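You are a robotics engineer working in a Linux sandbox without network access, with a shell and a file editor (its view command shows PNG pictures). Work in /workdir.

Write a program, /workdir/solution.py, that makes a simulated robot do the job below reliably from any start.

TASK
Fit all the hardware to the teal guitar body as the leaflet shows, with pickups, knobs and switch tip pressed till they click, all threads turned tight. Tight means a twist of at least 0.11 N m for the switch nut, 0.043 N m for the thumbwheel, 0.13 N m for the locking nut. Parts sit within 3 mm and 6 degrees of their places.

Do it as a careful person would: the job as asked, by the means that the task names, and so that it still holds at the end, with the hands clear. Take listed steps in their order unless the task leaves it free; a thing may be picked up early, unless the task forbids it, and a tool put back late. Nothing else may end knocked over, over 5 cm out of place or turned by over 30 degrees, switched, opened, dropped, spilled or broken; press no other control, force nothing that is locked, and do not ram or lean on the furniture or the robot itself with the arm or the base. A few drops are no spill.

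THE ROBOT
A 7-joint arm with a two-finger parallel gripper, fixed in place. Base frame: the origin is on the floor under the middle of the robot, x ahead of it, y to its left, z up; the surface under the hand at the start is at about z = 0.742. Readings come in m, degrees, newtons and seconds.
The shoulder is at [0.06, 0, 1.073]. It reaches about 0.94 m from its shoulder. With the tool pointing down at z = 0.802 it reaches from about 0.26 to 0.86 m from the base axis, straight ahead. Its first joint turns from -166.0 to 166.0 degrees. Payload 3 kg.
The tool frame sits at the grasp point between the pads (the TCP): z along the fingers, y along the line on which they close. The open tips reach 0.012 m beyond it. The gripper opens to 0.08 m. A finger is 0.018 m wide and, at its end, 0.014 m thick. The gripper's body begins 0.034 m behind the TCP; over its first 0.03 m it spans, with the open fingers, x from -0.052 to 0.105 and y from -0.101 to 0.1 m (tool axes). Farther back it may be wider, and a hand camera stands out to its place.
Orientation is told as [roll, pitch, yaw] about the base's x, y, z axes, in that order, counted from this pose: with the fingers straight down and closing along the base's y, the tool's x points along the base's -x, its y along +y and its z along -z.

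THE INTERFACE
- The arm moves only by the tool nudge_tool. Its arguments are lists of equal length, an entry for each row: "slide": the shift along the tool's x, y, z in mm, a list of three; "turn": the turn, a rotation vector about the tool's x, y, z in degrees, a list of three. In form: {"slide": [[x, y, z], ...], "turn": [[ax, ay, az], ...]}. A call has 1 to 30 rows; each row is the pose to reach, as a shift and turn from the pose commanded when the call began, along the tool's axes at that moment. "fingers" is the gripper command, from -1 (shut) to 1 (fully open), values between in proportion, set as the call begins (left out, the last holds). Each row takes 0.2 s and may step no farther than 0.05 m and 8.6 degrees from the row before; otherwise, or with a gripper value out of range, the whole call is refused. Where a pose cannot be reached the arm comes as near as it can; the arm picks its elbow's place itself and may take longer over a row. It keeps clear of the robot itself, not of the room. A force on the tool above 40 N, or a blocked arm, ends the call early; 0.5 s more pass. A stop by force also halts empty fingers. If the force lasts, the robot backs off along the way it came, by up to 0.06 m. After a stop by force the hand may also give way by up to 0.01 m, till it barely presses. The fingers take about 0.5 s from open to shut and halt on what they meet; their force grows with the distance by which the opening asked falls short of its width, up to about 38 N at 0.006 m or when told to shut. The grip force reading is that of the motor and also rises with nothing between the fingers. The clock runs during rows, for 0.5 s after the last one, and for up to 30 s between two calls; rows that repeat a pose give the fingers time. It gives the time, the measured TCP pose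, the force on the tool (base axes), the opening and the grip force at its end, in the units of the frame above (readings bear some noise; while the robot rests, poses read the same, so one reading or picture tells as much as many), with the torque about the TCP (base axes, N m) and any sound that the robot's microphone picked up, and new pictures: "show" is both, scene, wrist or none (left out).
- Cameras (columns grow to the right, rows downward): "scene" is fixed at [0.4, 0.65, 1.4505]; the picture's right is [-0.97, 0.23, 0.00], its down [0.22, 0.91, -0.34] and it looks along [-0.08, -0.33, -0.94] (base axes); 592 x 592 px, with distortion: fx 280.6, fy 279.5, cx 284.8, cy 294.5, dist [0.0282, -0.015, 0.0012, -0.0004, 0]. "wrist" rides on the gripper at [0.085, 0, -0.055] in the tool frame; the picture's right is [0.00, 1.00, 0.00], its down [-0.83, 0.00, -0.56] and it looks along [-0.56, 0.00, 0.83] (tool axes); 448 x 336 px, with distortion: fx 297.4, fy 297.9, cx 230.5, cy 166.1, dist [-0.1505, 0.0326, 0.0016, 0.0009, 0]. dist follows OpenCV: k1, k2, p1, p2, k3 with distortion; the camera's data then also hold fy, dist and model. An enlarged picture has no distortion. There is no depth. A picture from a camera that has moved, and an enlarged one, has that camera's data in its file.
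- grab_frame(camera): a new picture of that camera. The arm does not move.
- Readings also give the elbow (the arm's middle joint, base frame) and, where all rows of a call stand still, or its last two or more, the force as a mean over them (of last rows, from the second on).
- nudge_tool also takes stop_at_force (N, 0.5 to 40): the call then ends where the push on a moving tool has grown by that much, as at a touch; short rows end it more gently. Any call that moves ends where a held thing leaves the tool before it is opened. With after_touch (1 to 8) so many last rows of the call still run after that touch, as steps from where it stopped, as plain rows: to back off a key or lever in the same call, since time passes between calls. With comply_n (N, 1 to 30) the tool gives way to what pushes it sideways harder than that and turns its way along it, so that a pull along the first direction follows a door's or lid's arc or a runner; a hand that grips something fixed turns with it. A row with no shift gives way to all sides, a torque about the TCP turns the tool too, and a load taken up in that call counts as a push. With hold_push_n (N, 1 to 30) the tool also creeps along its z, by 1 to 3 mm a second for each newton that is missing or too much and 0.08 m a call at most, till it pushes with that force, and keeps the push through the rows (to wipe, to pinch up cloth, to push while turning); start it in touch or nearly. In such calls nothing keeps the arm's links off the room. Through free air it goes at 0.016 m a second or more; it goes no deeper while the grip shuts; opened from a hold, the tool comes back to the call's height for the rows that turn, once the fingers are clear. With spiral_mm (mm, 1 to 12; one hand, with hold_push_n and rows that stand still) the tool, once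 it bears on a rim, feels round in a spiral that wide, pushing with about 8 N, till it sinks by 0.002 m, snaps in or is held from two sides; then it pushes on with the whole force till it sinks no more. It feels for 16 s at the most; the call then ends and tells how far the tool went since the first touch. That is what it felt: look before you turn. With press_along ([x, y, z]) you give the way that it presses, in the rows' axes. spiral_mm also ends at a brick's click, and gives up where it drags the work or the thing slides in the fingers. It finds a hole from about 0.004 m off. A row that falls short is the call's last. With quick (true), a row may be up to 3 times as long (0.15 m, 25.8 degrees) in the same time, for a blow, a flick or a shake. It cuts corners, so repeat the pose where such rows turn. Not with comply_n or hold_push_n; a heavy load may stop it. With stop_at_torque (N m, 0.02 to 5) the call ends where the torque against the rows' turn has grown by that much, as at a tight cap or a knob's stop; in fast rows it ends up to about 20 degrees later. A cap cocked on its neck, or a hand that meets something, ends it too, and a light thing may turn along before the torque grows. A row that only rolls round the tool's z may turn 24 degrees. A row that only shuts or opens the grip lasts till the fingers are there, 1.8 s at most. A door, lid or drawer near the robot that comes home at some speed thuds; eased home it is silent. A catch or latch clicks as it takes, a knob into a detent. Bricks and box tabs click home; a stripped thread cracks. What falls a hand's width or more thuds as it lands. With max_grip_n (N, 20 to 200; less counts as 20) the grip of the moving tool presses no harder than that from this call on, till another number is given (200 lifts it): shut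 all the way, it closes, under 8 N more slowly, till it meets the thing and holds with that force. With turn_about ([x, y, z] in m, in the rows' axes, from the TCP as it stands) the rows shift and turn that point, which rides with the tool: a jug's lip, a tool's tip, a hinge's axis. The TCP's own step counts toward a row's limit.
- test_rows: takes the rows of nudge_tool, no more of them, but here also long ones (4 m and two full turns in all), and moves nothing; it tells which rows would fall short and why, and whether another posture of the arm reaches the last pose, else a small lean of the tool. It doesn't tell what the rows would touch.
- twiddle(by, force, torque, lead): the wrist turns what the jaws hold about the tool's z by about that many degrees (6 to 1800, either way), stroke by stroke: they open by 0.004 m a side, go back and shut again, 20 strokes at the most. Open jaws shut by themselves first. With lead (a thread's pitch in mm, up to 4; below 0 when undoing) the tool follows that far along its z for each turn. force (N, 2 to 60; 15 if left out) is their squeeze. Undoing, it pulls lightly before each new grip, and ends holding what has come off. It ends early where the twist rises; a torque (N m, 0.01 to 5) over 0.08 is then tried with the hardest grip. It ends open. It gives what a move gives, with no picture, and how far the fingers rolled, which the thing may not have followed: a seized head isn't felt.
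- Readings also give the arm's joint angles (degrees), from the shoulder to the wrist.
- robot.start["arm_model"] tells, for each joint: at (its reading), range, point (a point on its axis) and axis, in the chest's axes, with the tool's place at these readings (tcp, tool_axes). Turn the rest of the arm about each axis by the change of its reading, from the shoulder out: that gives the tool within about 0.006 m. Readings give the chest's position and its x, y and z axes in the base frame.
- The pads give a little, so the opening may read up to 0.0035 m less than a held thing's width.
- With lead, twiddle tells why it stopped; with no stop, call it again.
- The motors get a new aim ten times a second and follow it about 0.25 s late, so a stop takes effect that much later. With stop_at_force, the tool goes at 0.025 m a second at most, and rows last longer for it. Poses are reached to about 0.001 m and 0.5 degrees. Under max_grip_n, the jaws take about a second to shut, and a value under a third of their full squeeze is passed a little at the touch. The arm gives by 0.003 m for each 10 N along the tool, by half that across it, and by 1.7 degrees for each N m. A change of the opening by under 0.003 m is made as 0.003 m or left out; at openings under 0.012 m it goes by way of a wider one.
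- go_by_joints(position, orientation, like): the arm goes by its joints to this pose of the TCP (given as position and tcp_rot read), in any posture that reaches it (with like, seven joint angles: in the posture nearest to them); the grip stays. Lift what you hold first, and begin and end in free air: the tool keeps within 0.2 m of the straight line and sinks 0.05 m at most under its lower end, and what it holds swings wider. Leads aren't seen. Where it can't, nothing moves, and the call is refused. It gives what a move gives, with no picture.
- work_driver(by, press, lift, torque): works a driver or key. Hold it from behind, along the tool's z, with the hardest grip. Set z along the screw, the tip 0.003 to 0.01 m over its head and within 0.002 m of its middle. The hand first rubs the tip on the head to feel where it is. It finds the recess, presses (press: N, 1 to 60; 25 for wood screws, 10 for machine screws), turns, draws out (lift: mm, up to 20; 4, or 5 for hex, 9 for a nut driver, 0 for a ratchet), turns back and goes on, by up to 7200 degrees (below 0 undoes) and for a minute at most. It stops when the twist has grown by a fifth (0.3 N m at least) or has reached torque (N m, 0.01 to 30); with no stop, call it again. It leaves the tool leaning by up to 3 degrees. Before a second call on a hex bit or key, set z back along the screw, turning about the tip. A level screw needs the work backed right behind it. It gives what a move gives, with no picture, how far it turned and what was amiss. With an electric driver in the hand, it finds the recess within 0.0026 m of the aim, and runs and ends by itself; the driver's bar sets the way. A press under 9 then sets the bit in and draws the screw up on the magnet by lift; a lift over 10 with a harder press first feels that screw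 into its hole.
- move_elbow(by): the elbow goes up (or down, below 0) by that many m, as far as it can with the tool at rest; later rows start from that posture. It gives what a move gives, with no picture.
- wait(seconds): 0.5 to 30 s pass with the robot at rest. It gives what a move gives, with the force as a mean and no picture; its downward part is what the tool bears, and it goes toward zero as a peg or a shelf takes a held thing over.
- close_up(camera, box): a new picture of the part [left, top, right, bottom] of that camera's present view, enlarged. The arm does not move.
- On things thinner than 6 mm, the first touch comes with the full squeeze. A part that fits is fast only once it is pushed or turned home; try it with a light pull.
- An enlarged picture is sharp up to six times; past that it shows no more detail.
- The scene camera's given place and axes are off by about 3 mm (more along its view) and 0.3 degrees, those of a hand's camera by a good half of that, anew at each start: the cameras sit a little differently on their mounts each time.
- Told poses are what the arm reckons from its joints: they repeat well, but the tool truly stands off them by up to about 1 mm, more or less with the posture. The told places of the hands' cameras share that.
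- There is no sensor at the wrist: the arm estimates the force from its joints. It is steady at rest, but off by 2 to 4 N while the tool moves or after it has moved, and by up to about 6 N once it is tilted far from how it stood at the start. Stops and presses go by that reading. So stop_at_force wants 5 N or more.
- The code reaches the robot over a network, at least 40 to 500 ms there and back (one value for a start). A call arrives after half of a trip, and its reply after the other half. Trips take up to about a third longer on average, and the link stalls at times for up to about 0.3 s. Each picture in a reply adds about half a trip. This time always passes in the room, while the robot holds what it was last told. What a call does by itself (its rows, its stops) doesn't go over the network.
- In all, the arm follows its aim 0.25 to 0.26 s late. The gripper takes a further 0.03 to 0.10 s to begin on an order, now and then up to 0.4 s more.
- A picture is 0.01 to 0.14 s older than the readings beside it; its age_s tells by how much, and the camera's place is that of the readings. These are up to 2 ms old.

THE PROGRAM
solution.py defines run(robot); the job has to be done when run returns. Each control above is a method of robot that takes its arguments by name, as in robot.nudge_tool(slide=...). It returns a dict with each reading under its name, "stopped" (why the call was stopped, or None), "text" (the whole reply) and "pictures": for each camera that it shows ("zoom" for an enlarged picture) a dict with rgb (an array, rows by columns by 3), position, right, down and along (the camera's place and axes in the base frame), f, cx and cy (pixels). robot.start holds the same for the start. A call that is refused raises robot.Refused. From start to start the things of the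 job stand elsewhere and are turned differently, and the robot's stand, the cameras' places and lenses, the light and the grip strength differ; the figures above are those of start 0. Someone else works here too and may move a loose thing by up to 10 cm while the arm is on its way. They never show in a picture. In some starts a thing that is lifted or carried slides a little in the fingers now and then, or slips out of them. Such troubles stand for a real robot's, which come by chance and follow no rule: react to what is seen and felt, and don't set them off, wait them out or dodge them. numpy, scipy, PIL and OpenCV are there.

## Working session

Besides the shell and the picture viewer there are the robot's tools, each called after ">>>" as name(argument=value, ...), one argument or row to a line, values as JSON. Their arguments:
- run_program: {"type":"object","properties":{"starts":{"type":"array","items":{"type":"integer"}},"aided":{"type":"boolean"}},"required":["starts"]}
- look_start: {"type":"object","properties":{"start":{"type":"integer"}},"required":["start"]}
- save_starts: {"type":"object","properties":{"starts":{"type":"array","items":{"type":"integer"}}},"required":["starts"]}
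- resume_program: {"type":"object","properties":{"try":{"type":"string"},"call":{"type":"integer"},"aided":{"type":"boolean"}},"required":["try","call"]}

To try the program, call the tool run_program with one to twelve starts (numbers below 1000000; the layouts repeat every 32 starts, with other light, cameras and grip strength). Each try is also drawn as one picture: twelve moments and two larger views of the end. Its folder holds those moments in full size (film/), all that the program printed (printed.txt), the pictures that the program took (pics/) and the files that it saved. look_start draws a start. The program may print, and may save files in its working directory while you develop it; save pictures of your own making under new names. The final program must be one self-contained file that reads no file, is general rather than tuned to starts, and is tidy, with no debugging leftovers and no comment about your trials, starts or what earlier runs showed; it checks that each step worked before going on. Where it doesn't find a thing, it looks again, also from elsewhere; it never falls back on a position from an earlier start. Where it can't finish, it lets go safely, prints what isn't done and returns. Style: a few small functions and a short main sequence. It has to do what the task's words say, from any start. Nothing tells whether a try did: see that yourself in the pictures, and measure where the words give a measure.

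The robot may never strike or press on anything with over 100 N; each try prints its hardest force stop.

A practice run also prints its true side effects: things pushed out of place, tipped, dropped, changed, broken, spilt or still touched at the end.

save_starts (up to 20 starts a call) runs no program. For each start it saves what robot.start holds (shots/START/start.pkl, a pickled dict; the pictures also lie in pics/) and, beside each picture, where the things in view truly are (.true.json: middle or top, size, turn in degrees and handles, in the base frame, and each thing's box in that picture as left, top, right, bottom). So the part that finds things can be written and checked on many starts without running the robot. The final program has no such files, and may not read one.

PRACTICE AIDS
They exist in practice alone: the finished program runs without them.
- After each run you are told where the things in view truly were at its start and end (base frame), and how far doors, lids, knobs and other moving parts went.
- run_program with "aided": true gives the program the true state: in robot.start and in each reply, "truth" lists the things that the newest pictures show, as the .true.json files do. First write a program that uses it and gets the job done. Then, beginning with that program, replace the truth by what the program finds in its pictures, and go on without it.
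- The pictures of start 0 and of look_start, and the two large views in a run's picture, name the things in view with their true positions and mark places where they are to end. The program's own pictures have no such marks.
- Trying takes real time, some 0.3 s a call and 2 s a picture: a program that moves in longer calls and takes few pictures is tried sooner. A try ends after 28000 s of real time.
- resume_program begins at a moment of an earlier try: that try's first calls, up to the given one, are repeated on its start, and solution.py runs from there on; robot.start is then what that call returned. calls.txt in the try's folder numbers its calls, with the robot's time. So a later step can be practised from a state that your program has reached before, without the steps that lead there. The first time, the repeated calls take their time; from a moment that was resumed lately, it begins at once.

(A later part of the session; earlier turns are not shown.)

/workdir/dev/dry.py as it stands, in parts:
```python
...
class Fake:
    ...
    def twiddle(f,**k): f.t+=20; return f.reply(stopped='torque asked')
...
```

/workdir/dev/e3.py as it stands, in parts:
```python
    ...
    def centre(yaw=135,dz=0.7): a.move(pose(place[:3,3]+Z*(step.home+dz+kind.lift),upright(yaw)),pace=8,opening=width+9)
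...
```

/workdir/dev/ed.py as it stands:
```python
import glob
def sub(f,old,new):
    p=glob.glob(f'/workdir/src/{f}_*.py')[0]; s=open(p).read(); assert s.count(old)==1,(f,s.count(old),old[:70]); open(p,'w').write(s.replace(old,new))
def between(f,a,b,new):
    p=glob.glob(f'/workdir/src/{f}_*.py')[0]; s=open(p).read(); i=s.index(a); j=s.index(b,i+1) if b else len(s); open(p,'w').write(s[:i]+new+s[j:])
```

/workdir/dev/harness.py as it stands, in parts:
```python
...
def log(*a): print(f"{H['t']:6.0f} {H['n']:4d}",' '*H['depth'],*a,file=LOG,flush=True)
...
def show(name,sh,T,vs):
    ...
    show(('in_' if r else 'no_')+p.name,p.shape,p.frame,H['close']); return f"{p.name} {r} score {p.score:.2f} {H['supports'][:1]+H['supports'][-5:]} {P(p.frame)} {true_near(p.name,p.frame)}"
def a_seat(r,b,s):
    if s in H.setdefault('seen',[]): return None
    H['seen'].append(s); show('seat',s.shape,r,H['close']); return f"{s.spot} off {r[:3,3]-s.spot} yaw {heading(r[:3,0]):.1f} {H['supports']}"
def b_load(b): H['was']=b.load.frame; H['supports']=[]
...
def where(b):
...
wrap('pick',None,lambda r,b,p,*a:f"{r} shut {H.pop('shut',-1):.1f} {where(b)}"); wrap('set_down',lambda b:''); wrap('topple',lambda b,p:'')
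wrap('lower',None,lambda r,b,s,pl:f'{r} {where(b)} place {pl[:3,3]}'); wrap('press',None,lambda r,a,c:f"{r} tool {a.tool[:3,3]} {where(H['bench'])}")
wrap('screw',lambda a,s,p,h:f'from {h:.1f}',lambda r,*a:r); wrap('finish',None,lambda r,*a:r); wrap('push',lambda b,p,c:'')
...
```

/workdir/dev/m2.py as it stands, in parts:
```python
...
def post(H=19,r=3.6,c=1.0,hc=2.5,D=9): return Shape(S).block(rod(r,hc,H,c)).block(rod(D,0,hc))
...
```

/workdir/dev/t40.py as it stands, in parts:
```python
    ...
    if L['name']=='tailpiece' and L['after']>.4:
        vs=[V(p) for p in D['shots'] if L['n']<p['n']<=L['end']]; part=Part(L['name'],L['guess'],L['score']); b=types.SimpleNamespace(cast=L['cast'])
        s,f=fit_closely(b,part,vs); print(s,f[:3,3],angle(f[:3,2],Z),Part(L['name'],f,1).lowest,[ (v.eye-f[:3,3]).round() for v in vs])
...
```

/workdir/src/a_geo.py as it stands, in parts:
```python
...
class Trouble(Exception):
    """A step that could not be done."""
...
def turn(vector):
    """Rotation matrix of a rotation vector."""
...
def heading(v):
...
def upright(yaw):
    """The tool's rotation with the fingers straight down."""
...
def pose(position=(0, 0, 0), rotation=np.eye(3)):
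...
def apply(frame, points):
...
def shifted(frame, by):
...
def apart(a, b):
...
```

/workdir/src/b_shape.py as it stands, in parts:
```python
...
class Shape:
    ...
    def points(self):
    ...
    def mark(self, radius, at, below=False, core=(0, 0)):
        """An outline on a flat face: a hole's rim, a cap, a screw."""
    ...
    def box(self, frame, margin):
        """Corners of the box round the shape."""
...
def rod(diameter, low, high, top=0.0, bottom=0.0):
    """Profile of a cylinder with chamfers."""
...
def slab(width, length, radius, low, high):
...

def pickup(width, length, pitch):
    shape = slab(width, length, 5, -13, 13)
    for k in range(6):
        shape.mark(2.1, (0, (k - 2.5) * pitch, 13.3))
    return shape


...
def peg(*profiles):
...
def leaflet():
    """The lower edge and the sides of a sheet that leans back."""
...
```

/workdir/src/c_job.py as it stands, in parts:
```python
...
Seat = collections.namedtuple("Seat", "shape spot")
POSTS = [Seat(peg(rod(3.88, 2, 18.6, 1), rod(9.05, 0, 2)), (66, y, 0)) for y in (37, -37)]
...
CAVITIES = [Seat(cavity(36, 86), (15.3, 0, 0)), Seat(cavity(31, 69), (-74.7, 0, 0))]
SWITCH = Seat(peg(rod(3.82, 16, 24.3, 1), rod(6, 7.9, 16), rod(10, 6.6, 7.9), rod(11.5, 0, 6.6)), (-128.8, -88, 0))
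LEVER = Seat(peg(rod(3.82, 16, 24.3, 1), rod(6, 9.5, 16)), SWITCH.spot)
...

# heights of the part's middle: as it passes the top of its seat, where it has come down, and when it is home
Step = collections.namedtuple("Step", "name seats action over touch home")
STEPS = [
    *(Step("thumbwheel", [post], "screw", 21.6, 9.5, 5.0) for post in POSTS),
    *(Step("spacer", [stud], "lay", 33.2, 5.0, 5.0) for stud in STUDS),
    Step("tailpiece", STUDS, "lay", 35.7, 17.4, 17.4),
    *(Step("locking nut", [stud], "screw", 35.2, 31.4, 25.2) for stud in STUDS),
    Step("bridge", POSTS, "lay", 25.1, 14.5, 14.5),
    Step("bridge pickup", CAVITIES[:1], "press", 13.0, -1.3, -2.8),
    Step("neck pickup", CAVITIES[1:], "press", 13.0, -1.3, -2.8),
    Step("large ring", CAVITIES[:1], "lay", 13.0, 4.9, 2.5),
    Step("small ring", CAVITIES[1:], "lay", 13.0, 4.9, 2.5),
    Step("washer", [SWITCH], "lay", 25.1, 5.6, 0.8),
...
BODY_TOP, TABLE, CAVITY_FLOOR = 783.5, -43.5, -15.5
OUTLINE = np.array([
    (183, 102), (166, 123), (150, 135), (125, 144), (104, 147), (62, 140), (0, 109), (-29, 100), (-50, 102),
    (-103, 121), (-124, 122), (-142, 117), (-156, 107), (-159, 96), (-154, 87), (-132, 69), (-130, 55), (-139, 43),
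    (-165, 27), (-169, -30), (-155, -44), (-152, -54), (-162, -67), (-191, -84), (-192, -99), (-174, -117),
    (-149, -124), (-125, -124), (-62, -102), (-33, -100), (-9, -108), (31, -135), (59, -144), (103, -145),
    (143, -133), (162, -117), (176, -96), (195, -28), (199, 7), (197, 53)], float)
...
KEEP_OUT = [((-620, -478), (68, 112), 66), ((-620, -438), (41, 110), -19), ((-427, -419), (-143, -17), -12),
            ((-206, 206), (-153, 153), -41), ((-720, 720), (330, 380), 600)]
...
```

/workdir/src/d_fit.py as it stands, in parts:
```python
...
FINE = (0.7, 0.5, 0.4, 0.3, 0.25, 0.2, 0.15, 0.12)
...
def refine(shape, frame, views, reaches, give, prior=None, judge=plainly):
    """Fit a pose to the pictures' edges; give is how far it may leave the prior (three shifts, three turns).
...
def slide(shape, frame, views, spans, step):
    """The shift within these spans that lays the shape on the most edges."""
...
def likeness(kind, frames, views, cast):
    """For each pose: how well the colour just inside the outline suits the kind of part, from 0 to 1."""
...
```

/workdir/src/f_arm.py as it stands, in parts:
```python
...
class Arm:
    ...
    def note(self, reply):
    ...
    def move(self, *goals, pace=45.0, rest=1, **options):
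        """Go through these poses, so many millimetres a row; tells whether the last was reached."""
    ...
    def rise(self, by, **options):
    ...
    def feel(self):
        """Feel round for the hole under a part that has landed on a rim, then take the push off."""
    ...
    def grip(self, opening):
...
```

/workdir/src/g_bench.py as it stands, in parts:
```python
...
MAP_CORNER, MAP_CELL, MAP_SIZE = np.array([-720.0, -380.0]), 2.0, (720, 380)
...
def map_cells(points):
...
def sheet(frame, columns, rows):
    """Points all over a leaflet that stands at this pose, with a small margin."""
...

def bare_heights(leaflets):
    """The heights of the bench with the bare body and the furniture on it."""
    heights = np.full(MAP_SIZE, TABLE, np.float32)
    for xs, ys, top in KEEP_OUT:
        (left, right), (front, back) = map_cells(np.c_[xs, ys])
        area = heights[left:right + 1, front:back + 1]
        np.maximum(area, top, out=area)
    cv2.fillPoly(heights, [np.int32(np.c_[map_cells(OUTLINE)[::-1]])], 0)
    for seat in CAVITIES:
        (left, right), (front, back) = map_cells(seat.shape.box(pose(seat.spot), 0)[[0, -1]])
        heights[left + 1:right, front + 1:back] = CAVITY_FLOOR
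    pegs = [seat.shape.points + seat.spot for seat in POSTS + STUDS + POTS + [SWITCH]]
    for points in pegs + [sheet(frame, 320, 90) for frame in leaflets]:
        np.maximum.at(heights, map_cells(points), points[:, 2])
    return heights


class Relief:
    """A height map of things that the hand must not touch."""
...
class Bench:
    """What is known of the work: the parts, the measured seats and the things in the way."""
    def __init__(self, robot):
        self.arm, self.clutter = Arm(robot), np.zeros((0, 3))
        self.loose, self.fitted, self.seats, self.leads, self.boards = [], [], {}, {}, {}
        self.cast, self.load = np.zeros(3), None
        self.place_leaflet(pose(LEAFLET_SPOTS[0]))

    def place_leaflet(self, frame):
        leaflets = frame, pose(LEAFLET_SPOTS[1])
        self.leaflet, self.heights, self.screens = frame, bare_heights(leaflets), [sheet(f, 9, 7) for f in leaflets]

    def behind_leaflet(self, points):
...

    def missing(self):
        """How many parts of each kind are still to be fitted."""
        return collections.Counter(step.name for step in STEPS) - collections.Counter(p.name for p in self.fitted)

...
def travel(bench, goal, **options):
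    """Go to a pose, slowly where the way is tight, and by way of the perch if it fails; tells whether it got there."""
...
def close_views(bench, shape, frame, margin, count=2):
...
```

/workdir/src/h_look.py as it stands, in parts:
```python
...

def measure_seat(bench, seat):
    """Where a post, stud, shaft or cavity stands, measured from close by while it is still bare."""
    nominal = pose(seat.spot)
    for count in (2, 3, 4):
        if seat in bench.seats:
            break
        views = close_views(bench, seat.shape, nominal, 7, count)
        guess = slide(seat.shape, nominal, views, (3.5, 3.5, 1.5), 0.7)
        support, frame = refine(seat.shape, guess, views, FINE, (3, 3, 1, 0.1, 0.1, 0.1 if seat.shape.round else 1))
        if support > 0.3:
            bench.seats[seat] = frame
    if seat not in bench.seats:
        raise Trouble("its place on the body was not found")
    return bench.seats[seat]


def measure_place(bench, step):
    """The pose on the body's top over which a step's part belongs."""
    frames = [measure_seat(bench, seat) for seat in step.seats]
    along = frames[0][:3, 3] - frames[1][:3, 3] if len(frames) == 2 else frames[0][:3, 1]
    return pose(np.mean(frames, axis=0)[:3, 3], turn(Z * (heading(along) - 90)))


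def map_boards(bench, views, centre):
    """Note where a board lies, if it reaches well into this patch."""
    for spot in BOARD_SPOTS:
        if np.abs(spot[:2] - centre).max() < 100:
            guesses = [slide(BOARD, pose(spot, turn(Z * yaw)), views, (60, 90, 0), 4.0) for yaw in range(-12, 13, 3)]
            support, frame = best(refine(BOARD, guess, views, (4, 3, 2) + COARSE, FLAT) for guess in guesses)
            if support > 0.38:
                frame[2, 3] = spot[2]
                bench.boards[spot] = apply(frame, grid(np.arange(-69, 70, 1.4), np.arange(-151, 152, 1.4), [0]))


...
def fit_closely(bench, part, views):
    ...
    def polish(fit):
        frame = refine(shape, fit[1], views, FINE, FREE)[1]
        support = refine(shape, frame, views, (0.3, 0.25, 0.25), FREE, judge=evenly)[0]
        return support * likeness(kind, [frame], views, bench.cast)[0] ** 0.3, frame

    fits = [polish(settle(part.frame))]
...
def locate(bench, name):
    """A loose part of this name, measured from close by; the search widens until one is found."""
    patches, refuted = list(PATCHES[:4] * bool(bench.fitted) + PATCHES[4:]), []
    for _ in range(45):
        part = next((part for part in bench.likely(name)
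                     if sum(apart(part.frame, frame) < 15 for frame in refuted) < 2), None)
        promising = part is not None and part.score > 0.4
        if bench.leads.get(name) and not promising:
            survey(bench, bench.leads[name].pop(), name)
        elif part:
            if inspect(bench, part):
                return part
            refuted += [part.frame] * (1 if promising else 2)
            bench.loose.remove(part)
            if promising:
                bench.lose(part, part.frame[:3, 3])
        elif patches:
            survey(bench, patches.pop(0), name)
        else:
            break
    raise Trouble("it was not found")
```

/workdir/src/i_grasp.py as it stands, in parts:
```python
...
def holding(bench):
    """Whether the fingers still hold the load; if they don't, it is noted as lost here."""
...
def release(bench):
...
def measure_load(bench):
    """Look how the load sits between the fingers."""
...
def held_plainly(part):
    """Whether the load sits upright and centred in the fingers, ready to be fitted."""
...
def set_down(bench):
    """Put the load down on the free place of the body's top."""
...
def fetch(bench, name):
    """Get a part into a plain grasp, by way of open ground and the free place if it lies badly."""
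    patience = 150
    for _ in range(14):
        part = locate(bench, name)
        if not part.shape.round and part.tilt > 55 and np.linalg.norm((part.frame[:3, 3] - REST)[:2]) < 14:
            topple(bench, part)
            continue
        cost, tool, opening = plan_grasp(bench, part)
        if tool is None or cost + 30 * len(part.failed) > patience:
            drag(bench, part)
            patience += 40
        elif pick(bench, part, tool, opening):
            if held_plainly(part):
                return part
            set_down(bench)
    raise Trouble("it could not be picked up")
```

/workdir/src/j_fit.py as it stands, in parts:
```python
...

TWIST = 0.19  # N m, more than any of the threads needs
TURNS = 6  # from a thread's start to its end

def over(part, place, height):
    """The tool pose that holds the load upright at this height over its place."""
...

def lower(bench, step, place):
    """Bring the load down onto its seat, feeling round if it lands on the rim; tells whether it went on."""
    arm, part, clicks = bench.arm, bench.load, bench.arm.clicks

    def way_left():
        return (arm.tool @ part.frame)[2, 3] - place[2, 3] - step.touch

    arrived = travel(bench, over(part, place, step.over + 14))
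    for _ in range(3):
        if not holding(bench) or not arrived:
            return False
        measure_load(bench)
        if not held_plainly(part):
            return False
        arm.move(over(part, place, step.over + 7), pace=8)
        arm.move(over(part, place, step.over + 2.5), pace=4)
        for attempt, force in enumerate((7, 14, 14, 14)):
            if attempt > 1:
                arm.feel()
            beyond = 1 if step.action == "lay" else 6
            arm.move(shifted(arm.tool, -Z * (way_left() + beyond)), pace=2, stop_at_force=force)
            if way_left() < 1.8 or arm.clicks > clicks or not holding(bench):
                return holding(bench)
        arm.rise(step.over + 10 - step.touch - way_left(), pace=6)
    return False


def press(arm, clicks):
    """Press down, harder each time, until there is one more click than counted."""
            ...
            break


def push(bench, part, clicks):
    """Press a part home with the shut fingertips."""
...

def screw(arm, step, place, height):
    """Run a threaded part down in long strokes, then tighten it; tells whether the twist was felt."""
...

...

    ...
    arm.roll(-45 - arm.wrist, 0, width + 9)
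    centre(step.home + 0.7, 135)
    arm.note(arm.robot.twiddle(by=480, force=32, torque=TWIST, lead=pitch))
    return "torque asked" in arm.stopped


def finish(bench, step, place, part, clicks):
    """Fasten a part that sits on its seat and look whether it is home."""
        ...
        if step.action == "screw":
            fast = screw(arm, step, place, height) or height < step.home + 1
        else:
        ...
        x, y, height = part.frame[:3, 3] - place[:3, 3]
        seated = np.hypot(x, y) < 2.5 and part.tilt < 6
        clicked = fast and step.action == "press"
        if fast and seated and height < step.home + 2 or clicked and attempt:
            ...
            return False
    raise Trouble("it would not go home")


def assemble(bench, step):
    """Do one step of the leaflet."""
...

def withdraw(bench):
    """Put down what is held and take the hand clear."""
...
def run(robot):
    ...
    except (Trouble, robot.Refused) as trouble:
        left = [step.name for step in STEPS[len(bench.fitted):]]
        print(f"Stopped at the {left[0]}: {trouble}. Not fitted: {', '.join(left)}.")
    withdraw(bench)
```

```bash
cd /workdir/dev; cp -r ../src old/src023; cat > p2.py <<'EOF'
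from ed import *
sub('b','''def pickup(width, length, pitch):
    shape = slab(width, length, 5, -13, 13)
    for k in range(6):
        shape.mark(2.1, (0, (k - 2.5) * pitch, 13.3))
''','''def pickup(width, length, pitch, middle=0.0):
    shape = slab(width, length, 5, middle - 13, middle + 13)
    for k in range(6):
        shape.mark(2.1, (0, (k - 2.5) * pitch, middle + 13.3))
''')
sub('c','''SWITCH = Seat(''','''WHEELS = [Seat(peg(rod(3.88, 8, 18.6, 1), rod(19, 2, 8, 0.6, 0.6)), post.spot) for post in POSTS]
PICKUPS = [Seat(pickup(35, 85, 10.45, -2.8), CAVITIES[0].spot), Seat(pickup(30, 68, 9.85, -2.8), CAVITIES[1].spot)]
SWITCH = Seat(''')
sub('c','''# heights of the part's middle: as it passes the top of its seat, where it has come down, and when it is home
Step = collections.namedtuple("Step", "name seats action over touch home")''',
'''# over, touch and home: the heights of the part's middle as it passes the top of its seat, where it has come down
# and when it is home; hitch: how far to aim toward an end of the part that has caught on the seat
Step = collections.namedtuple("Step", "name seats action over touch home hitch", defaults=[0])''')
sub('c','Step("bridge", POSTS,','Step("bridge", WHEELS,')
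sub('c','''    Step("bridge pickup", CAVITIES[:1], "press", 13.0, -1.3, -2.8),
    Step("neck pickup", CAVITIES[1:], "press", 13.0, -1.3, -2.8),
    Step("large ring", CAVITIES[:1], "lay", 13.0, 4.9, 2.5),
    Step("small ring", CAVITIES[1:], "lay", 13.0, 4.9, 2.5),''','''    Step("bridge pickup", CAVITIES[:1], "press", 13.0, -1.3, -2.8, -0.7),
    Step("neck pickup", CAVITIES[1:], "press", 13.0, -1.3, -2.8, -0.7),
    Step("large ring", PICKUPS[:1], "lay", 13.0, 4.9, 2.5, 0.7),
    Step("small ring", PICKUPS[1:], "lay", 13.0, 4.9, 2.5, 0.7),''')
between('g','def bare_heights(leaflets):','    pegs = [','''def ground_heights():
    """The heights of the table with the bare body on it."""
    heights = np.full(MAP_SIZE, TABLE, np.float32)
    cv2.fillPoly(heights, [np.int32(np.c_[map_cells(OUTLINE)[::-1]])], 0)
    for seat in CAVITIES:
        (left, right), (front, back) = map_cells(seat.shape.box(pose(seat.spot), 0)[[0, -1]])
        heights[left + 1:right, front + 1:back] = CAVITY_FLOOR
    return heights


def furnished_heights(leaflets):
    """The same with the body's pegs and the furniture."""
    heights = ground_heights()
    for xs, ys, top in KEEP_OUT:
        (left, right), (front, back) = map_cells(np.c_[xs, ys])
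        area = heights[left:right + 1, front:back + 1]
        np.maximum(area, top, out=area)
''')
sub('g','''        self.cast, self.load = np.zeros(3), None''','''        self.cast, self.creep, self.load = np.zeros(3), np.zeros(3), None''')
sub('g','''        self.leaflet, self.heights, self.screens = frame, bare_heights(leaflets), [sheet(f, 9, 7) for f in leaflets]
''','''        self.leaflet, self.heights = frame, furnished_heights(leaflets)
        self.screens = [sheet(leaflet, 9, 7) for leaflet in leaflets]
''')
sub('g','''    def missing(self):''','''    def sunk(self, points):
        """Whether any of these points lies clearly under the top of the table, a board or the body."""
        heights = cv2.erode(Relief(ground_heights(), self.boards.values()).maps[0], np.ones((7, 7)))
        return (heights[map_cells(points)] - points[:, 2]).max() > 4

    def missing(self):''')
between('h','def measure_seat(','def map_boards','''def measure_seat(bench, seat):
    """Measure from close by where a post, stud, shaft or cavity stands; the body creeps as it is worked on."""
    nominal = pose(seat.spot + bench.creep)
    for count, span in ((2, 3.5), (3, 6), (4, 10)):
        views = close_views(bench, seat.shape, nominal, span + 3.5, count)
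        guess = slide(seat.shape, nominal, views, (span, span, 1.5), 0.7)
        support, frame = refine(seat.shape, guess, views, FINE, (3, 3, 1, 0.1, 0.1, 0.1 if seat.shape.round else 1))
        if support > 0.3:
            bench.seats[seat], bench.creep = frame, (frame[:3, 3] - seat.spot) * (1, 1, 0)
        if seat in bench.seats:
            return
    raise Trouble("its place on the body was not found")


def measure_place(bench, step, afresh=False):
    """The pose on the body's top over which a step's part belongs."""
    for seat in step.seats:
        if afresh or seat not in bench.seats:
            measure_seat(bench, seat)
    frames = [bench.seats[seat] for seat in step.seats]
    along = frames[0][:3, 3] - frames[1][:3, 3] if len(frames) == 2 else frames[0][:3, 1]
    return pose(np.mean(frames, axis=0)[:3, 3], turn(Z * (heading(along) - 90)))


''')
sub('h','''        return support * likeness(kind, [frame], views, bench.cast)[0] ** 0.3, frame
''','''        support *= 0.75 if bench.sunk(apply(frame, shape.points)) else 1
        return support * likeness(kind, [frame], views, bench.cast)[0] ** 0.3, frame
''')
sub('j','''TWIST = 0.19  # N m, more than any of the threads needs
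''','''TWISTS = (0.19, 0.16, 0.135)  # N m, each more than any thread needs; the pads may slip before the first
''')
between('j','def lower(','def press(','''def sink(bench, step, place):
    """Push the load down from just over its seat, feeling round if it lands on the rim; tells whether it went on."""
    arm, part, clicks = bench.arm, bench.load, bench.arm.clicks

    def height():
        return (arm.tool @ part.frame)[2, 3] - place[2, 3]

    arm.move(over(part, place, step.over + 7), pace=8)
    arm.move(over(part, place, step.over + 2.5), pace=4)
    for attempt, force in enumerate((7, 14, 14, 14)):
        if attempt > 1:
            if step.hitch and height() < step.over - 1.2:
                break
            arm.feel()
        beyond = 1 if step.action == "lay" else 6
        arm.move(shifted(arm.tool, Z * (step.touch - beyond - height())), pace=2, stop_at_force=force)
        if height() < step.touch + 1.8 or arm.clicks > clicks or not holding(bench):
            return holding(bench)
    arm.rise(step.over + 10 - height(), pace=6)
    return False


def lower(bench, step, place, aim):
    """Bring the load onto its seat; where it tips because one end has caught, the aim is shifted to suit."""
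    part = bench.load
    arrived = travel(bench, over(part, place, step.over + 14))
    for attempt in range(5 if step.hitch else 3):
        if not holding(bench) or not arrived:
            return False
        measure_load(bench)
        length = (bench.arm.tool @ part.frame)[:3, 1]
        if attempt and abs(length[2]) > 0.025:
            aim += step.hitch * np.sign(length[2]) * length * (1, 1, 0)
        if not held_plainly(part):
            return False
        if sink(bench, step, shifted(place, aim)):
            return True
    return False


''')
sub('j','''    centre(step.home + 0.7, 135)
    arm.note(arm.robot.twiddle(by=480, force=32, torque=TWIST, lead=pitch))
    return "torque asked" in arm.stopped
''','''    for twist in TWISTS:
        centre(step.home + 0.7, 135)
        arm.note(arm.robot.twiddle(by=480 if twist == TWISTS[0] else 140, force=32, torque=twist, lead=pitch))
        if "torque asked" in arm.stopped:
            return True
    return False
''')
sub('j','screw(arm, step, place, height) or height < step.home + 1','screw(arm, step, place, height)')
sub('j','''        seated = np.hypot(x, y) < 2.5 and part.tilt < 6
''','''        seated = np.hypot(x, y) < 4.5 and part.tilt < 6
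''')
between('j','def assemble(','def withdraw','''def press_again(bench, clicks):
    """Press the fitted parts home again, the nearest first, if one of them has been heard to pop out."""
    pressed = [part for step, part in zip(STEPS, bench.fitted) if step.action == "press"]
    for part in sorted(pressed, key=lambda part: apart(part.frame, bench.fitted[-1].frame)):
        if bench.arm.clicks < clicks:
            push(bench, part, bench.arm.clicks)
            bench.arm.rise(40)
    if bench.arm.clicks < clicks:
        raise Trouble("a pressed part has popped out")


def assemble(bench, step):
    """Do one step of the leaflet."""
    arm, place, aim = bench.arm, measure_place(bench, step), np.zeros(3)
    due = arm.clicks + (step.action == "press")
    for _ in range(6):
        part, clicks = fetch(bench, step.name), arm.clicks
        if lower(bench, step, place, aim):
            if step.action == "press":
                press(arm, clicks)
            release(bench)
            if finish(bench, step, place, part, clicks):
                part.frame, part.score = shifted(place, Z * step.home), 1
                bench.fitted.append(part)
                return press_again(bench, due)
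        elif holding(bench):
            set_down(bench)
            place = measure_place(bench, step, afresh=True)
    raise Trouble("it would not go onto its place")


''')
EOF
python3 p2.py; grep -n "bare_heights\|TWIST\b" ../src/*.py; grep -n "SimpleNamespace" t38.py bi.py dry.py; cat dry.py | head -60
```

```text
t38.py:5:    lb=label(l); V=vw(l); p=Part(l['name'],l['guess'],l['score']); s,f=fit_closely(types.SimpleNamespace(cast=l['cast']),p,V); f=right_way_up(p.kind,f,V)
# kinematic stand-in: exercises the motion code with perception replaced by the truth
from t13 import *
import os
os.makedirs('/tmp/dry',exist_ok=True); os.chdir('/tmp/dry')
s=int(sys.argv[1]); L=layout(s); st=pickle.load(open(f'/workdir/shots/{s}/start.pkl','rb')); body=L.arm.origin
class Fake:
    Refused=ValueError
    def __init__(f): f.start=st; f.T=body@L.arm.tool; f.w=80; f.j=st['joint angles'][6]; f.t=0; f.jr=[0,0]
    def reply(f,**k):
        return dict(dict(position=f.T[:3,3]/1000,tcp_rot=Rotation.from_matrix(f.T[:3,:3]@DOWN).as_euler('xyz',degrees=True),grip_width=f.w/1000,stopped=None,text='',time_s=f.t,ft_force=[0,0,0],**{'joint angles':[0]*6+[f.j]}),**k)
    def nudge_tool(f,slide,turn,fingers=None,stop_at_force=None,**kw):
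        assert 1<=len(slide)<=30,len(slide); T0=f.T; prev=np.eye(4); extra={}
        for a,b in zip(slide,turn):
            T=pose(a,g['turn'](b)); d=inverse(prev)@T; tv=turn_vector(d[:3,:3]); prev=T
            assert np.linalg.norm(d[:3,3])<=50,d[:3,3]; assert np.linalg.norm(tv)<=(24 if np.linalg.norm(tv[:2])<.05 else 8.6),tv
            N=T0@T; f.j+=tv[2]+wrapped(heading(N[:3,3]-(60,0,0))-heading(f.T[:3,3]-(60,0,0))); f.T=N; f.t+=.2; f.jr=[min(f.jr[0],f.j),max(f.jr[1],f.j)]
        f.t+=.5
        if fingers is not None: f.w=(fingers+1)*40
        if fingers==-1 and f.part: f.w=np.ptp(apply(in_fingers(f.part,inverse(body)@f.T),f.part.shape.points)[:,1])-1
        if stop_at_force==6: extra['stopped']='changed by'
        if stop_at_force in (20,30): extra['heard']='snap'
        return f.reply(**extra)
    def go_by_joints(f,position,orientation,like): f.T=pose(np.array(position)*1000,Rotation.from_euler('xyz',orientation,degrees=True).as_matrix()@DOWN); f.j=like[6]; return f.reply()
    def twiddle(f,**k): f.t+=20; return f.reply(stopped='torque asked')
    def close_up(f,camera,box):
        C=f.T@LENS; return dict(pictures=dict(zoom=dict(rgb=np.zeros((336,448,3),np.uint8),f=900,cx=224,cy=168,right=C[:3,0],down=C[:3,1],along=C[:3,2])))
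F=Fake(); F.part=None
def fb(b): b.arm.rebase(body); b.loose=L.loose; [b.seats.__setitem__(x,pose(x.spot)) for q in STEPS for x in q.seats]; b.loose+=[Part(n,pose((250+40*k,-120,-36)),1) for k,n in enumerate((b.missing()-collections.Counter(p.name for p in b.loose)).elements())]
def insp(b,p): g['close_views'](b,p.shape,p.frame,12); F.part=p; return True
def ml(b): b.arm.shoot_hand(b.load.shape.box(b.load.frame,6))
g.update(find_leaflet=lambda b:None,find_body=fb,inspect=insp,measure_load=ml,survey=lambda b,c:g['photograph'](b,[np.array([[*c,-30.]])],385,24,4))
exec(open('/workdir/dev/harness.py').read(),g); g['H'].update(supports=[],support=0,close=[]); g['run'](F); print(F.jr)
```

View /workdir/v/leaf.png

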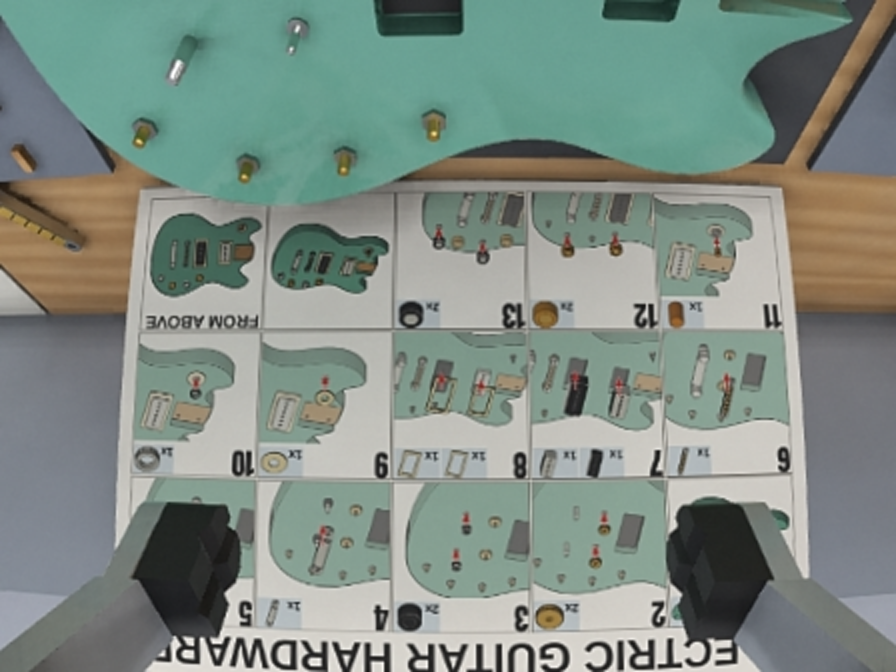

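```bash
cd /workdir/dev; cat > p3.py <<'EOF'
from ed import *
sub('j','raise Trouble("it would not go home")','raise Trouble(f"the {step.name} would not go home")')
sub('j','raise Trouble("it would not go onto its place")','raise Trouble(f"the {step.name} would not go onto its place")')
sub('i','raise Trouble("it could not be picked up")','raise Trouble(f"the {name} could not be picked up")')
sub('h','raise Trouble("it was not found")','raise Trouble(f"no {name} was found")')
sub('h','raise Trouble("its place on the body was not found")','raise Trouble("the next part\'s place on the body was not found")')
sub('j','''        left = [step.name for step in STEPS[len(bench.fitted):]]
        print(f"Stopped at the {left[0]}: {trouble}. Not fitted: {', '.join(left)}.")
''','''        left = ", ".join(step.name for step in STEPS[len(bench.fitted):])
        print(f"Stopped: {trouble}. Still to be fitted: {left or 'nothing else'}.")
''')
EOF
python3 p3.py
python3 - <<'EOF'
s=open('harness.py').read()
s=s.replace('''def a_seat(r,b,s):
    if s in H.setdefault('seen',[]): return None
    H['seen'].append(s); show(''','''def a_seat(r,b,s):
    r=b.seats[s]; show(''').replace("lambda r,b,s,pl:f'{r} {where(b)} place {pl[:3,3]}'","lambda r,b,s,pl,aim:f'{r} {where(b)} place {pl[:3,3]} aim {aim[:2]}'")
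open('harness.py','w').write(s)
s=open('t38.py').read().replace("types.SimpleNamespace(cast=l['cast'])","types.SimpleNamespace(cast=l['cast'],sunk=lambda P:Bench.sunk(types.SimpleNamespace(boards={}),P))"); open('t38.py','w').write(s)
s=open('t40.py').read().replace("types.SimpleNamespace(cast=L['cast'])","types.SimpleNamespace(cast=L['cast'],sunk=lambda P:Bench.sunk(types.SimpleNamespace(boards={}),P))"); open('t40.py','w').write(s)
EOF
python3 t40.py | head -2; python3 dry.py 22 | tail -3
cat > y1.py <<'EOF'

_mp=measure_place
def measure_place(b,step,afresh=False):
    p=_mp(b,step,afresh); bias={29:(0,0),61:(0,1.3),35:(0,-1.3),36:(0.9,1.1),38:(-0.9,-1.1),39:(0,0)}[H['start']]
    return shifted(p,np.r_[bias,0]) if step.hitch else p
_pa=press_again
def press_again(b,due):
    if H['start']==39 and 'ring' in b.fitted[-1].name:
        a=b.arm; f=b.fitted[-1].frame; t=pose((*f[:2,3],19.5),upright(90)); w=35 if 'large' in b.fitted[-1].name else 30
        travel(b,shifted(t,Z*30),opening=w+7); a.move(t,pace=4); a.grip(0); a.rise(4.5,pace=1,rest=2); a.grip(w+7); a.rise(30); log('pulled',a.clicks,due)
    _pa(b,due)
EOF
python3 build.py "{29:[0,1,2,3,4,5,6,7,8,9,10,11],'*':[8,9,10,11]}" y1.py
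```

```text
0.37532613759143774 [296.84 237.22 -34.5 ] 3.122010681404749 -42.77736713541284 [array([ 94.,   0., 142.]), array([  1., -94., 144.])]
0.3773886440158739 [296.79 237.07 -34.53] 2.9501325220138943 -42.752281023741574 [array([ 94.,   1., 144.]), array([ -0., -94., 145.])]
All the hardware is fitted.
real 18 cpu 19 robot 1188 calls 654
[np.float64(-206.09001037690467), np.float64(100.00000000000006)]
1832 lines
```

>>> run_program(
  starts=[29,61,35,36,38,39],
  aided=true,
)

```text
start 29: the program ran to its end; ended at 1143 s after 580 calls; force stops 0; side effects: none; picture: runs/025_start29/film.png
truly, at the start (base frame, m): small pickup ring middle [0.168, 0.521, 0.757], turned 45.0 degrees; large pickup ring middle [0.216, 0.569, 0.757], turned 45.0 degrees; switch washer middle [0.099, 0.518, 0.756], turned -45.0 degrees; bridge middle [0.753, 0.303, 0.751], turned -23.0 degrees; tailpiece middle [0.693, 0.226, 0.762], turned 45.0 degrees; spacer middle [0.52, 0.047, 0.745], turned -59.0 degrees; spacer middle [0.632, 0.051, 0.745], turned -107.0 degrees; neck pickup middle [0.183, 0.688, 0.753], turned -53.0 degrees; bridge pickup middle [0.396, 0.755, 0.753], turned -176.0 degrees; switch nut middle [0.136, 0.481, 0.758], turned -45.0 degrees; switch tip middle [0.137, 0.399, 0.745], turned 117.0 degrees; thumbwheel middle [0.625, 0.226, 0.758], turned -45.0 degrees; locking nut middle [0.71, 0.131, 0.75], turned -63.0 degrees; thumbwheel middle [0.59, 0.191, 0.758], turned -45.0 degrees; locking nut middle [0.513, 0.093, 0.755], turned 21.0 degrees; volume knob middle [0.565, 0.141, 0.755], turned -45.0 degrees
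truly, at the end (base frame, m): small pickup ring middle [0.377, 0.425, 0.786], turned -45.0 degrees; large pickup ring middle [0.441, 0.361, 0.786], turned -45.0 degrees; switch washer middle [0.099, 0.518, 0.756], turned -45.0 degrees; bridge middle [0.477, 0.325, 0.798], turned -45.0 degrees; tailpiece middle [0.511, 0.291, 0.801], turned 135.0 degrees; spacer middle [0.483, 0.262, 0.789], turned 165.0 degrees; neck pickup middle [0.377, 0.425, 0.781], turned -45.0 degrees; bridge pickup middle [0.441, 0.361, 0.781], turned 135.0 degrees; switch nut middle [0.136, 0.481, 0.758], turned -45.0 degrees; switch tip middle [0.137, 0.399, 0.745], turned 117.0 degrees; thumbwheel middle [0.451, 0.299, 0.789], turned 12.0 degrees; locking nut middle [0.483, 0.262, 0.809], turned 21.0 degrees; thumbwheel middle [0.503, 0.351, 0.789], turned 15.0 degrees; locking nut middle [0.541, 0.32, 0.809], turned 1.0 degrees; volume knob middle [0.565, 0.141, 0.755], turned -45.0 degrees; tone knob middle [0.617, 0.109, 0.755], turned 51.0 degrees
All the hardware is fitted.
real 1460 cpu 66 robot 1143 calls 580

start 61: the program ran to its end; ended at 710 s after 410 calls; force stops 1, the hardest at 40 N; side effects: none; picture: runs/025_start61/film.png
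truly, at the start (base frame, m): small pickup ring middle [0.168, 0.521, 0.757], turned 45.0 degrees; large pickup ring middle [0.216, 0.569, 0.757], turned 45.0 degrees; switch washer middle [0.099, 0.518, 0.756], turned -45.0 degrees; bridge middle [0.753, 0.303, 0.751], turned -23.0 degrees; tailpiece middle [0.693, 0.226, 0.762], turned 45.0 degrees; spacer middle [0.52, 0.047, 0.745], turned -59.0 degrees; spacer middle [0.632, 0.051, 0.745], turned -107.0 degrees; neck pickup middle [0.183, 0.688, 0.753], turned -53.0 degrees; bridge pickup middle [0.396, 0.755, 0.753], turned -176.0 degrees; switch nut middle [0.136, 0.481, 0.758], turned -45.0 degrees; switch tip middle [0.137, 0.399, 0.745], turned 117.0 degrees; thumbwheel middle [0.625, 0.226, 0.758], turned -45.0 degrees; locking nut middle [0.71, 0.131, 0.75], turned -63.0 degrees; thumbwheel middle [0.59, 0.191, 0.758], turned -45.0 degrees; locking nut middle [0.513, 0.093, 0.755], turned 21.0 degrees; volume knob middle [0.565, 0.141, 0.755], turned -45.0 degrees
truly, at the end (base frame, m): small pickup ring middle [0.377, 0.426, 0.786], turned -45.0 degrees; large pickup ring middle [0.441, 0.361, 0.786], turned -45.0 degrees; switch washer middle [0.099, 0.518, 0.756], turned -45.0 degrees; bridge middle [0.753, 0.303, 0.751], turned -23.0 degrees; tailpiece middle [0.693, 0.226, 0.762], turned 45.0 degrees; spacer middle [0.52, 0.047, 0.745], turned -59.0 degrees; spacer middle [0.632, 0.051, 0.745], turned -107.0 degrees; neck pickup middle [0.377, 0.426, 0.781], turned 135.0 degrees; bridge pickup middle [0.441, 0.361, 0.781], turned -45.0 degrees; switch nut middle [0.136, 0.481, 0.758], turned -45.0 degrees; switch tip middle [0.137, 0.399, 0.745], turned 117.0 degrees; thumbwheel middle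 [0.625, 0.226, 0.758], turned -45.0 degrees; locking nut middle [0.71, 0.131, 0.75], turned -63.0 degrees; thumbwheel middle [0.59, 0.191, 0.758], turned -45.0 degrees; locking nut middle [0.513, 0.093, 0.755], turned 21.0 degrees; volume knob middle [0.565, 0.141, 0.755], turned -45.0 degrees
All the hardware is fitted.
real 896 cpu 77 robot 710 calls 410

start 35: the program ran to its end; ended at 367 s after 223 calls; force stops 0; side effects: none; picture: runs/025_start35/film.png
truly, at the start (base frame, m): small pickup ring middle [0.063, 0.6, 0.757], turned 40.0 degrees; large pickup ring middle [0.116, 0.644, 0.757], turned 40.0 degrees; switch washer middle [-0.005, 0.603, 0.756], turned -50.0 degrees; bridge middle [0.697, 0.366, 0.751], turned 156.0 degrees; tailpiece middle [0.575, 0.265, 0.759], turned 135.0 degrees; spacer middle [0.642, 0.221, 0.753], turned 111.0 degrees; neck pickup middle [0.167, 0.795, 0.759], turned -121.0 degrees; bridge pickup middle [0.205, 0.721, 0.761], turned -52.0 degrees; switch nut middle [0.028, 0.563, 0.758], turned -50.0 degrees; switch tip middle [0.044, 0.697, 0.748], turned 130.0 degrees; thumbwheel middle [0.519, 0.262, 0.758], turned -45.0 degrees; locking nut middle [0.511, 0.088, 0.755], turned 112.0 degrees; volume knob middle [0.599, 0.204, 0.755], turned 73.0 degrees; tone knob middle [0.438, 0.117, 0.747], turned -149.0 degrees; volume knob middle [0.513, 0.145, 0.755], turned -138.0 degrees; tone knob middle [0.557, 0.163, 0.755], turned 123.0 degrees
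truly, at the end (base frame, m): small pickup ring middle [0.305, 0.495, 0.786], turned -45.0 degrees; large pickup ring middle [0.369, 0.432, 0.786], turned -45.0 degrees; bridge middle [0.697, 0.366, 0.751], turned 156.0 degrees; tailpiece middle [0.575, 0.265, 0.759], turned 135.0 degrees; spacer middle [0.526, 0.204, 0.753], turned -78.0 degrees; neck pickup middle [0.306, 0.495, 0.781], turned 135.0 degrees; bridge pickup middle [0.37, 0.432, 0.781], turned -45.0 degrees; thumbwheel middle [0.554, 0.297, 0.758], turned -45.0 degrees; thumbwheel middle [0.519, 0.262, 0.758], turned -45.0 degrees; locking nut middle [0.511, 0.088, 0.755], turned 112.0 degrees; volume knob middle [0.599, 0.204, 0.755], turned 73.0 degrees; tone knob middle [0.438, 0.117, 0.747], turned -149.0 degrees; volume knob middle [0.513, 0.145, 0.755], turned -138.0 degrees; tone knob middle [0.557, 0.163, 0.755], turned 123.0 degrees; guitar body middle [0.359, 0.443, 0.777], turned -45.0 degrees; leaflet middle [0.547, 0.61, 0.882], turned -44.0 degrees
All the hardware is fitted.
real 560 cpu 48 robot 367 calls 223

start 36: the program ran to its end; ended at 548 s after 364 calls; force stops 0; side effects: none; picture: runs/025_start36/film.png
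truly, at the start (base frame, m): small pickup ring middle [0.097, 0.592, 0.757], turned 45.0 degrees; large pickup ring middle [0.145, 0.64, 0.757], turned 45.0 degrees; bridge middle [0.697, 0.317, 0.754], turned -34.0 degrees; tailpiece middle [0.662, 0.213, 0.753], turned 69.0 degrees; spacer middle [0.711, 0.266, 0.747], turned 42.0 degrees; spacer middle [0.685, 0.399, 0.745], turned 169.0 degrees; neck pickup middle [0.277, 0.778, 0.757], turned -110.0 degrees; bridge pickup middle [0.128, 0.771, 0.753], turned -31.0 degrees; thumbwheel middle [0.554, 0.297, 0.758], turned -45.0 degrees; locking nut middle [0.584, 0.245, 0.755], turned 93.0 degrees; thumbwheel middle [0.519, 0.262, 0.758], turned -45.0 degrees; locking nut middle [0.549, 0.111, 0.747], turned -89.0 degrees; volume knob middle [0.528, 0.212, 0.755], turned -110.0 degrees; tone knob middle [0.422, 0.131, 0.747], turned 24.0 degrees; volume knob middle [0.491, 0.171, 0.755], turned 151.0 degrees; tone knob middle [0.602, 0.179, 0.755], turned 22.0 degrees
truly, at the end (base frame, m): small pickup ring middle [0.305, 0.496, 0.786], turned 135.0 degrees; large pickup ring middle [0.369, 0.432, 0.786], turned -45.0 degrees; bridge middle [0.697, 0.317, 0.754], turned -34.0 degrees; tailpiece middle [0.662, 0.213, 0.753], turned 69.0 degrees; spacer middle [0.711, 0.266, 0.747], turned 42.0 degrees; neck pickup middle [0.306, 0.496, 0.781], turned 135.0 degrees; bridge pickup middle [0.37, 0.432, 0.781], turned 135.0 degrees; switch tip middle [0.076, 0.482, 0.745], turned 122.0 degrees; thumbwheel middle [0.554, 0.297, 0.758], turned -45.0 degrees; locking nut middle [0.584, 0.245, 0.755], turned 93.0 degrees; thumbwheel middle [0.519, 0.262, 0.758], turned -45.0 degrees; locking nut middle [0.549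, 0.111, 0.747], turned -89.0 degrees; volume knob middle [0.528, 0.212, 0.755], turned -110.0 degrees; tone knob middle [0.422, 0.131, 0.747], turned 24.0 degrees; volume knob middle [0.491, 0.171, 0.755], turned 151.0 degrees; tone knob middle [0.602, 0.179, 0.755], turned 22.0 degrees
All the hardware is fitted.
real 733 cpu 90 robot 548 calls 364

start 38: the program ran to its end; ended at 498 s after 245 calls; force stops 0; side effects: none; picture: runs/025_start38/film.png
truly, at the start (base frame, m): small pickup ring middle [0.493, 0.375, 0.757], turned 4.0 degrees; large pickup ring middle [0.56, 0.38, 0.757], turned 4.0 degrees; switch washer middle [0.439, 0.417, 0.756], turned -86.0 degrees; bridge middle [0.697, -0.23, 0.761], turned 0.0 degrees; tailpiece middle [0.58, -0.286, 0.758], turned -90.0 degrees; spacer middle [0.572, -0.312, 0.745], turned -155.0 degrees; spacer middle [0.603, -0.218, 0.753], turned -63.0 degrees; neck pickup middle [0.731, 0.353, 0.76], turned -82.0 degrees; bridge pickup middle [0.738, 0.413, 0.759], turned 99.0 degrees; switch nut middle [0.442, 0.365, 0.758], turned -86.0 degrees; switch tip middle [0.69, 0.454, 0.753], turned -42.0 degrees; thumbwheel middle [0.602, -0.182, 0.758], turned -90.0 degrees; locking nut middle [0.78, -0.232, 0.747], turned -65.0 degrees; thumbwheel middle [0.552, -0.182, 0.758], turned -90.0 degrees; locking nut middle [0.404, -0.216, 0.747], turned 93.0 degrees; volume knob middle [0.499, -0.2, 0.755], turned -90.0 degrees
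truly, at the end (base frame, m): small pickup ring middle [0.566, 0.135, 0.786], turned -90.0 degrees; large pickup ring middle [0.566, 0.044, 0.786], turned -90.0 degrees; switch washer middle [0.439, 0.417, 0.756], turned -86.0 degrees; bridge middle [0.697, -0.23, 0.761], turned 0.0 degrees; tailpiece middle [0.58, -0.286, 0.758], turned -90.0 degrees; spacer middle [0.603, -0.218, 0.753], turned -63.0 degrees; neck pickup middle [0.566, 0.134, 0.781], turned -90.0 degrees; bridge pickup middle [0.567, 0.044, 0.781], turned -90.0 degrees; switch nut middle [0.442, 0.365, 0.758], turned -86.0 degrees; switch tip middle [0.69, 0.454, 0.753], turned -42.0 degrees; thumbwheel middle [0.602, -0.182, 0.758], turned -90.0 degrees; locking nut middle [0.78, -0.232, 0.747], turned -65.0 degrees; thumbwheel middle [0.552, -0.182, 0.758], turned -90.0 degrees; locking nut middle [0.404, -0.216, 0.747], turned 93.0 degrees; volume knob middle [0.499, -0.2, 0.755], turned -90.0 degrees; tone knob middle [0.384, -0.266, 0.747], turned -16.0 degrees
All the hardware is fitted.
real 643 cpu 49 robot 498 calls 245

start 39: the program ran to its end; ended at 414 s after 267 calls; force stops 0; side effects: none; picture: runs/025_start39/film.png
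truly, at the start (base frame, m): small pickup ring middle [0.132, 0.592, 0.757], turned 46.0 degrees; large pickup ring middle [0.18, 0.641, 0.757], turned 46.0 degrees; switch washer middle [0.064, 0.588, 0.756], turned -44.0 degrees; bridge middle [0.755, 0.33, 0.754], turned 10.0 degrees; tailpiece middle [0.693, 0.297, 0.762], turned 45.0 degrees; spacer middle [0.484, 0.126, 0.745], turned -159.0 degrees; spacer middle [0.694, 0.182, 0.745], turned -65.0 degrees; neck pickup middle [0.347, 0.813, 0.753], turned -43.0 degrees; bridge pickup middle [0.265, 0.676, 0.761], turned -11.0 degrees; switch nut middle [0.101, 0.552, 0.758], turned -44.0 degrees; switch tip middle [0.367, 0.771, 0.745], turned -34.0 degrees; thumbwheel middle [0.625, 0.297, 0.758], turned -45.0 degrees; locking nut middle [0.654, 0.276, 0.755], turned 116.0 degrees; thumbwheel middle [0.59, 0.262, 0.758], turned -45.0 degrees; locking nut middle [0.653, 0.139, 0.749], turned -138.0 degrees; volume knob middle [0.64, 0.214, 0.755], turned -40.0 degrees
truly, at the end (base frame, m): small pickup ring middle [0.377, 0.495, 0.786], turned 135.0 degrees; large pickup ring middle [0.44, 0.432, 0.786], turned -44.0 degrees; switch washer middle [0.064, 0.588, 0.756], turned -44.0 degrees; bridge middle [0.755, 0.33, 0.754], turned 10.0 degrees; tailpiece middle [0.693, 0.297, 0.762], turned 45.0 degrees; neck pickup middle [0.377, 0.495, 0.781], turned 135.0 degrees; bridge pickup middle [0.441, 0.432, 0.781], turned -45.0 degrees; switch nut middle [0.101, 0.552, 0.758], turned -44.0 degrees; switch tip middle [0.367, 0.771, 0.745], turned -34.0 degrees; thumbwheel middle [0.625, 0.297, 0.758], turned -45.0 degrees; locking nut middle [0.654, 0.276, 0.755], turned 116.0 degrees; thumbwheel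 middle [0.59, 0.262, 0.758], turned -45.0 degrees; volume knob middle [0.64, 0.214, 0.755], turned -40.0 degrees; volume knob middle [0.585, 0.19, 0.755], turned 8.0 degrees; tone knob middle [0.516, 0.106, 0.747], turned 139.0 degrees; guitar body middle [0.43, 0.443, 0.777], turned -45.0 degrees
All the hardware is fitted.
real 605 cpu 51 robot 414 calls 267
```

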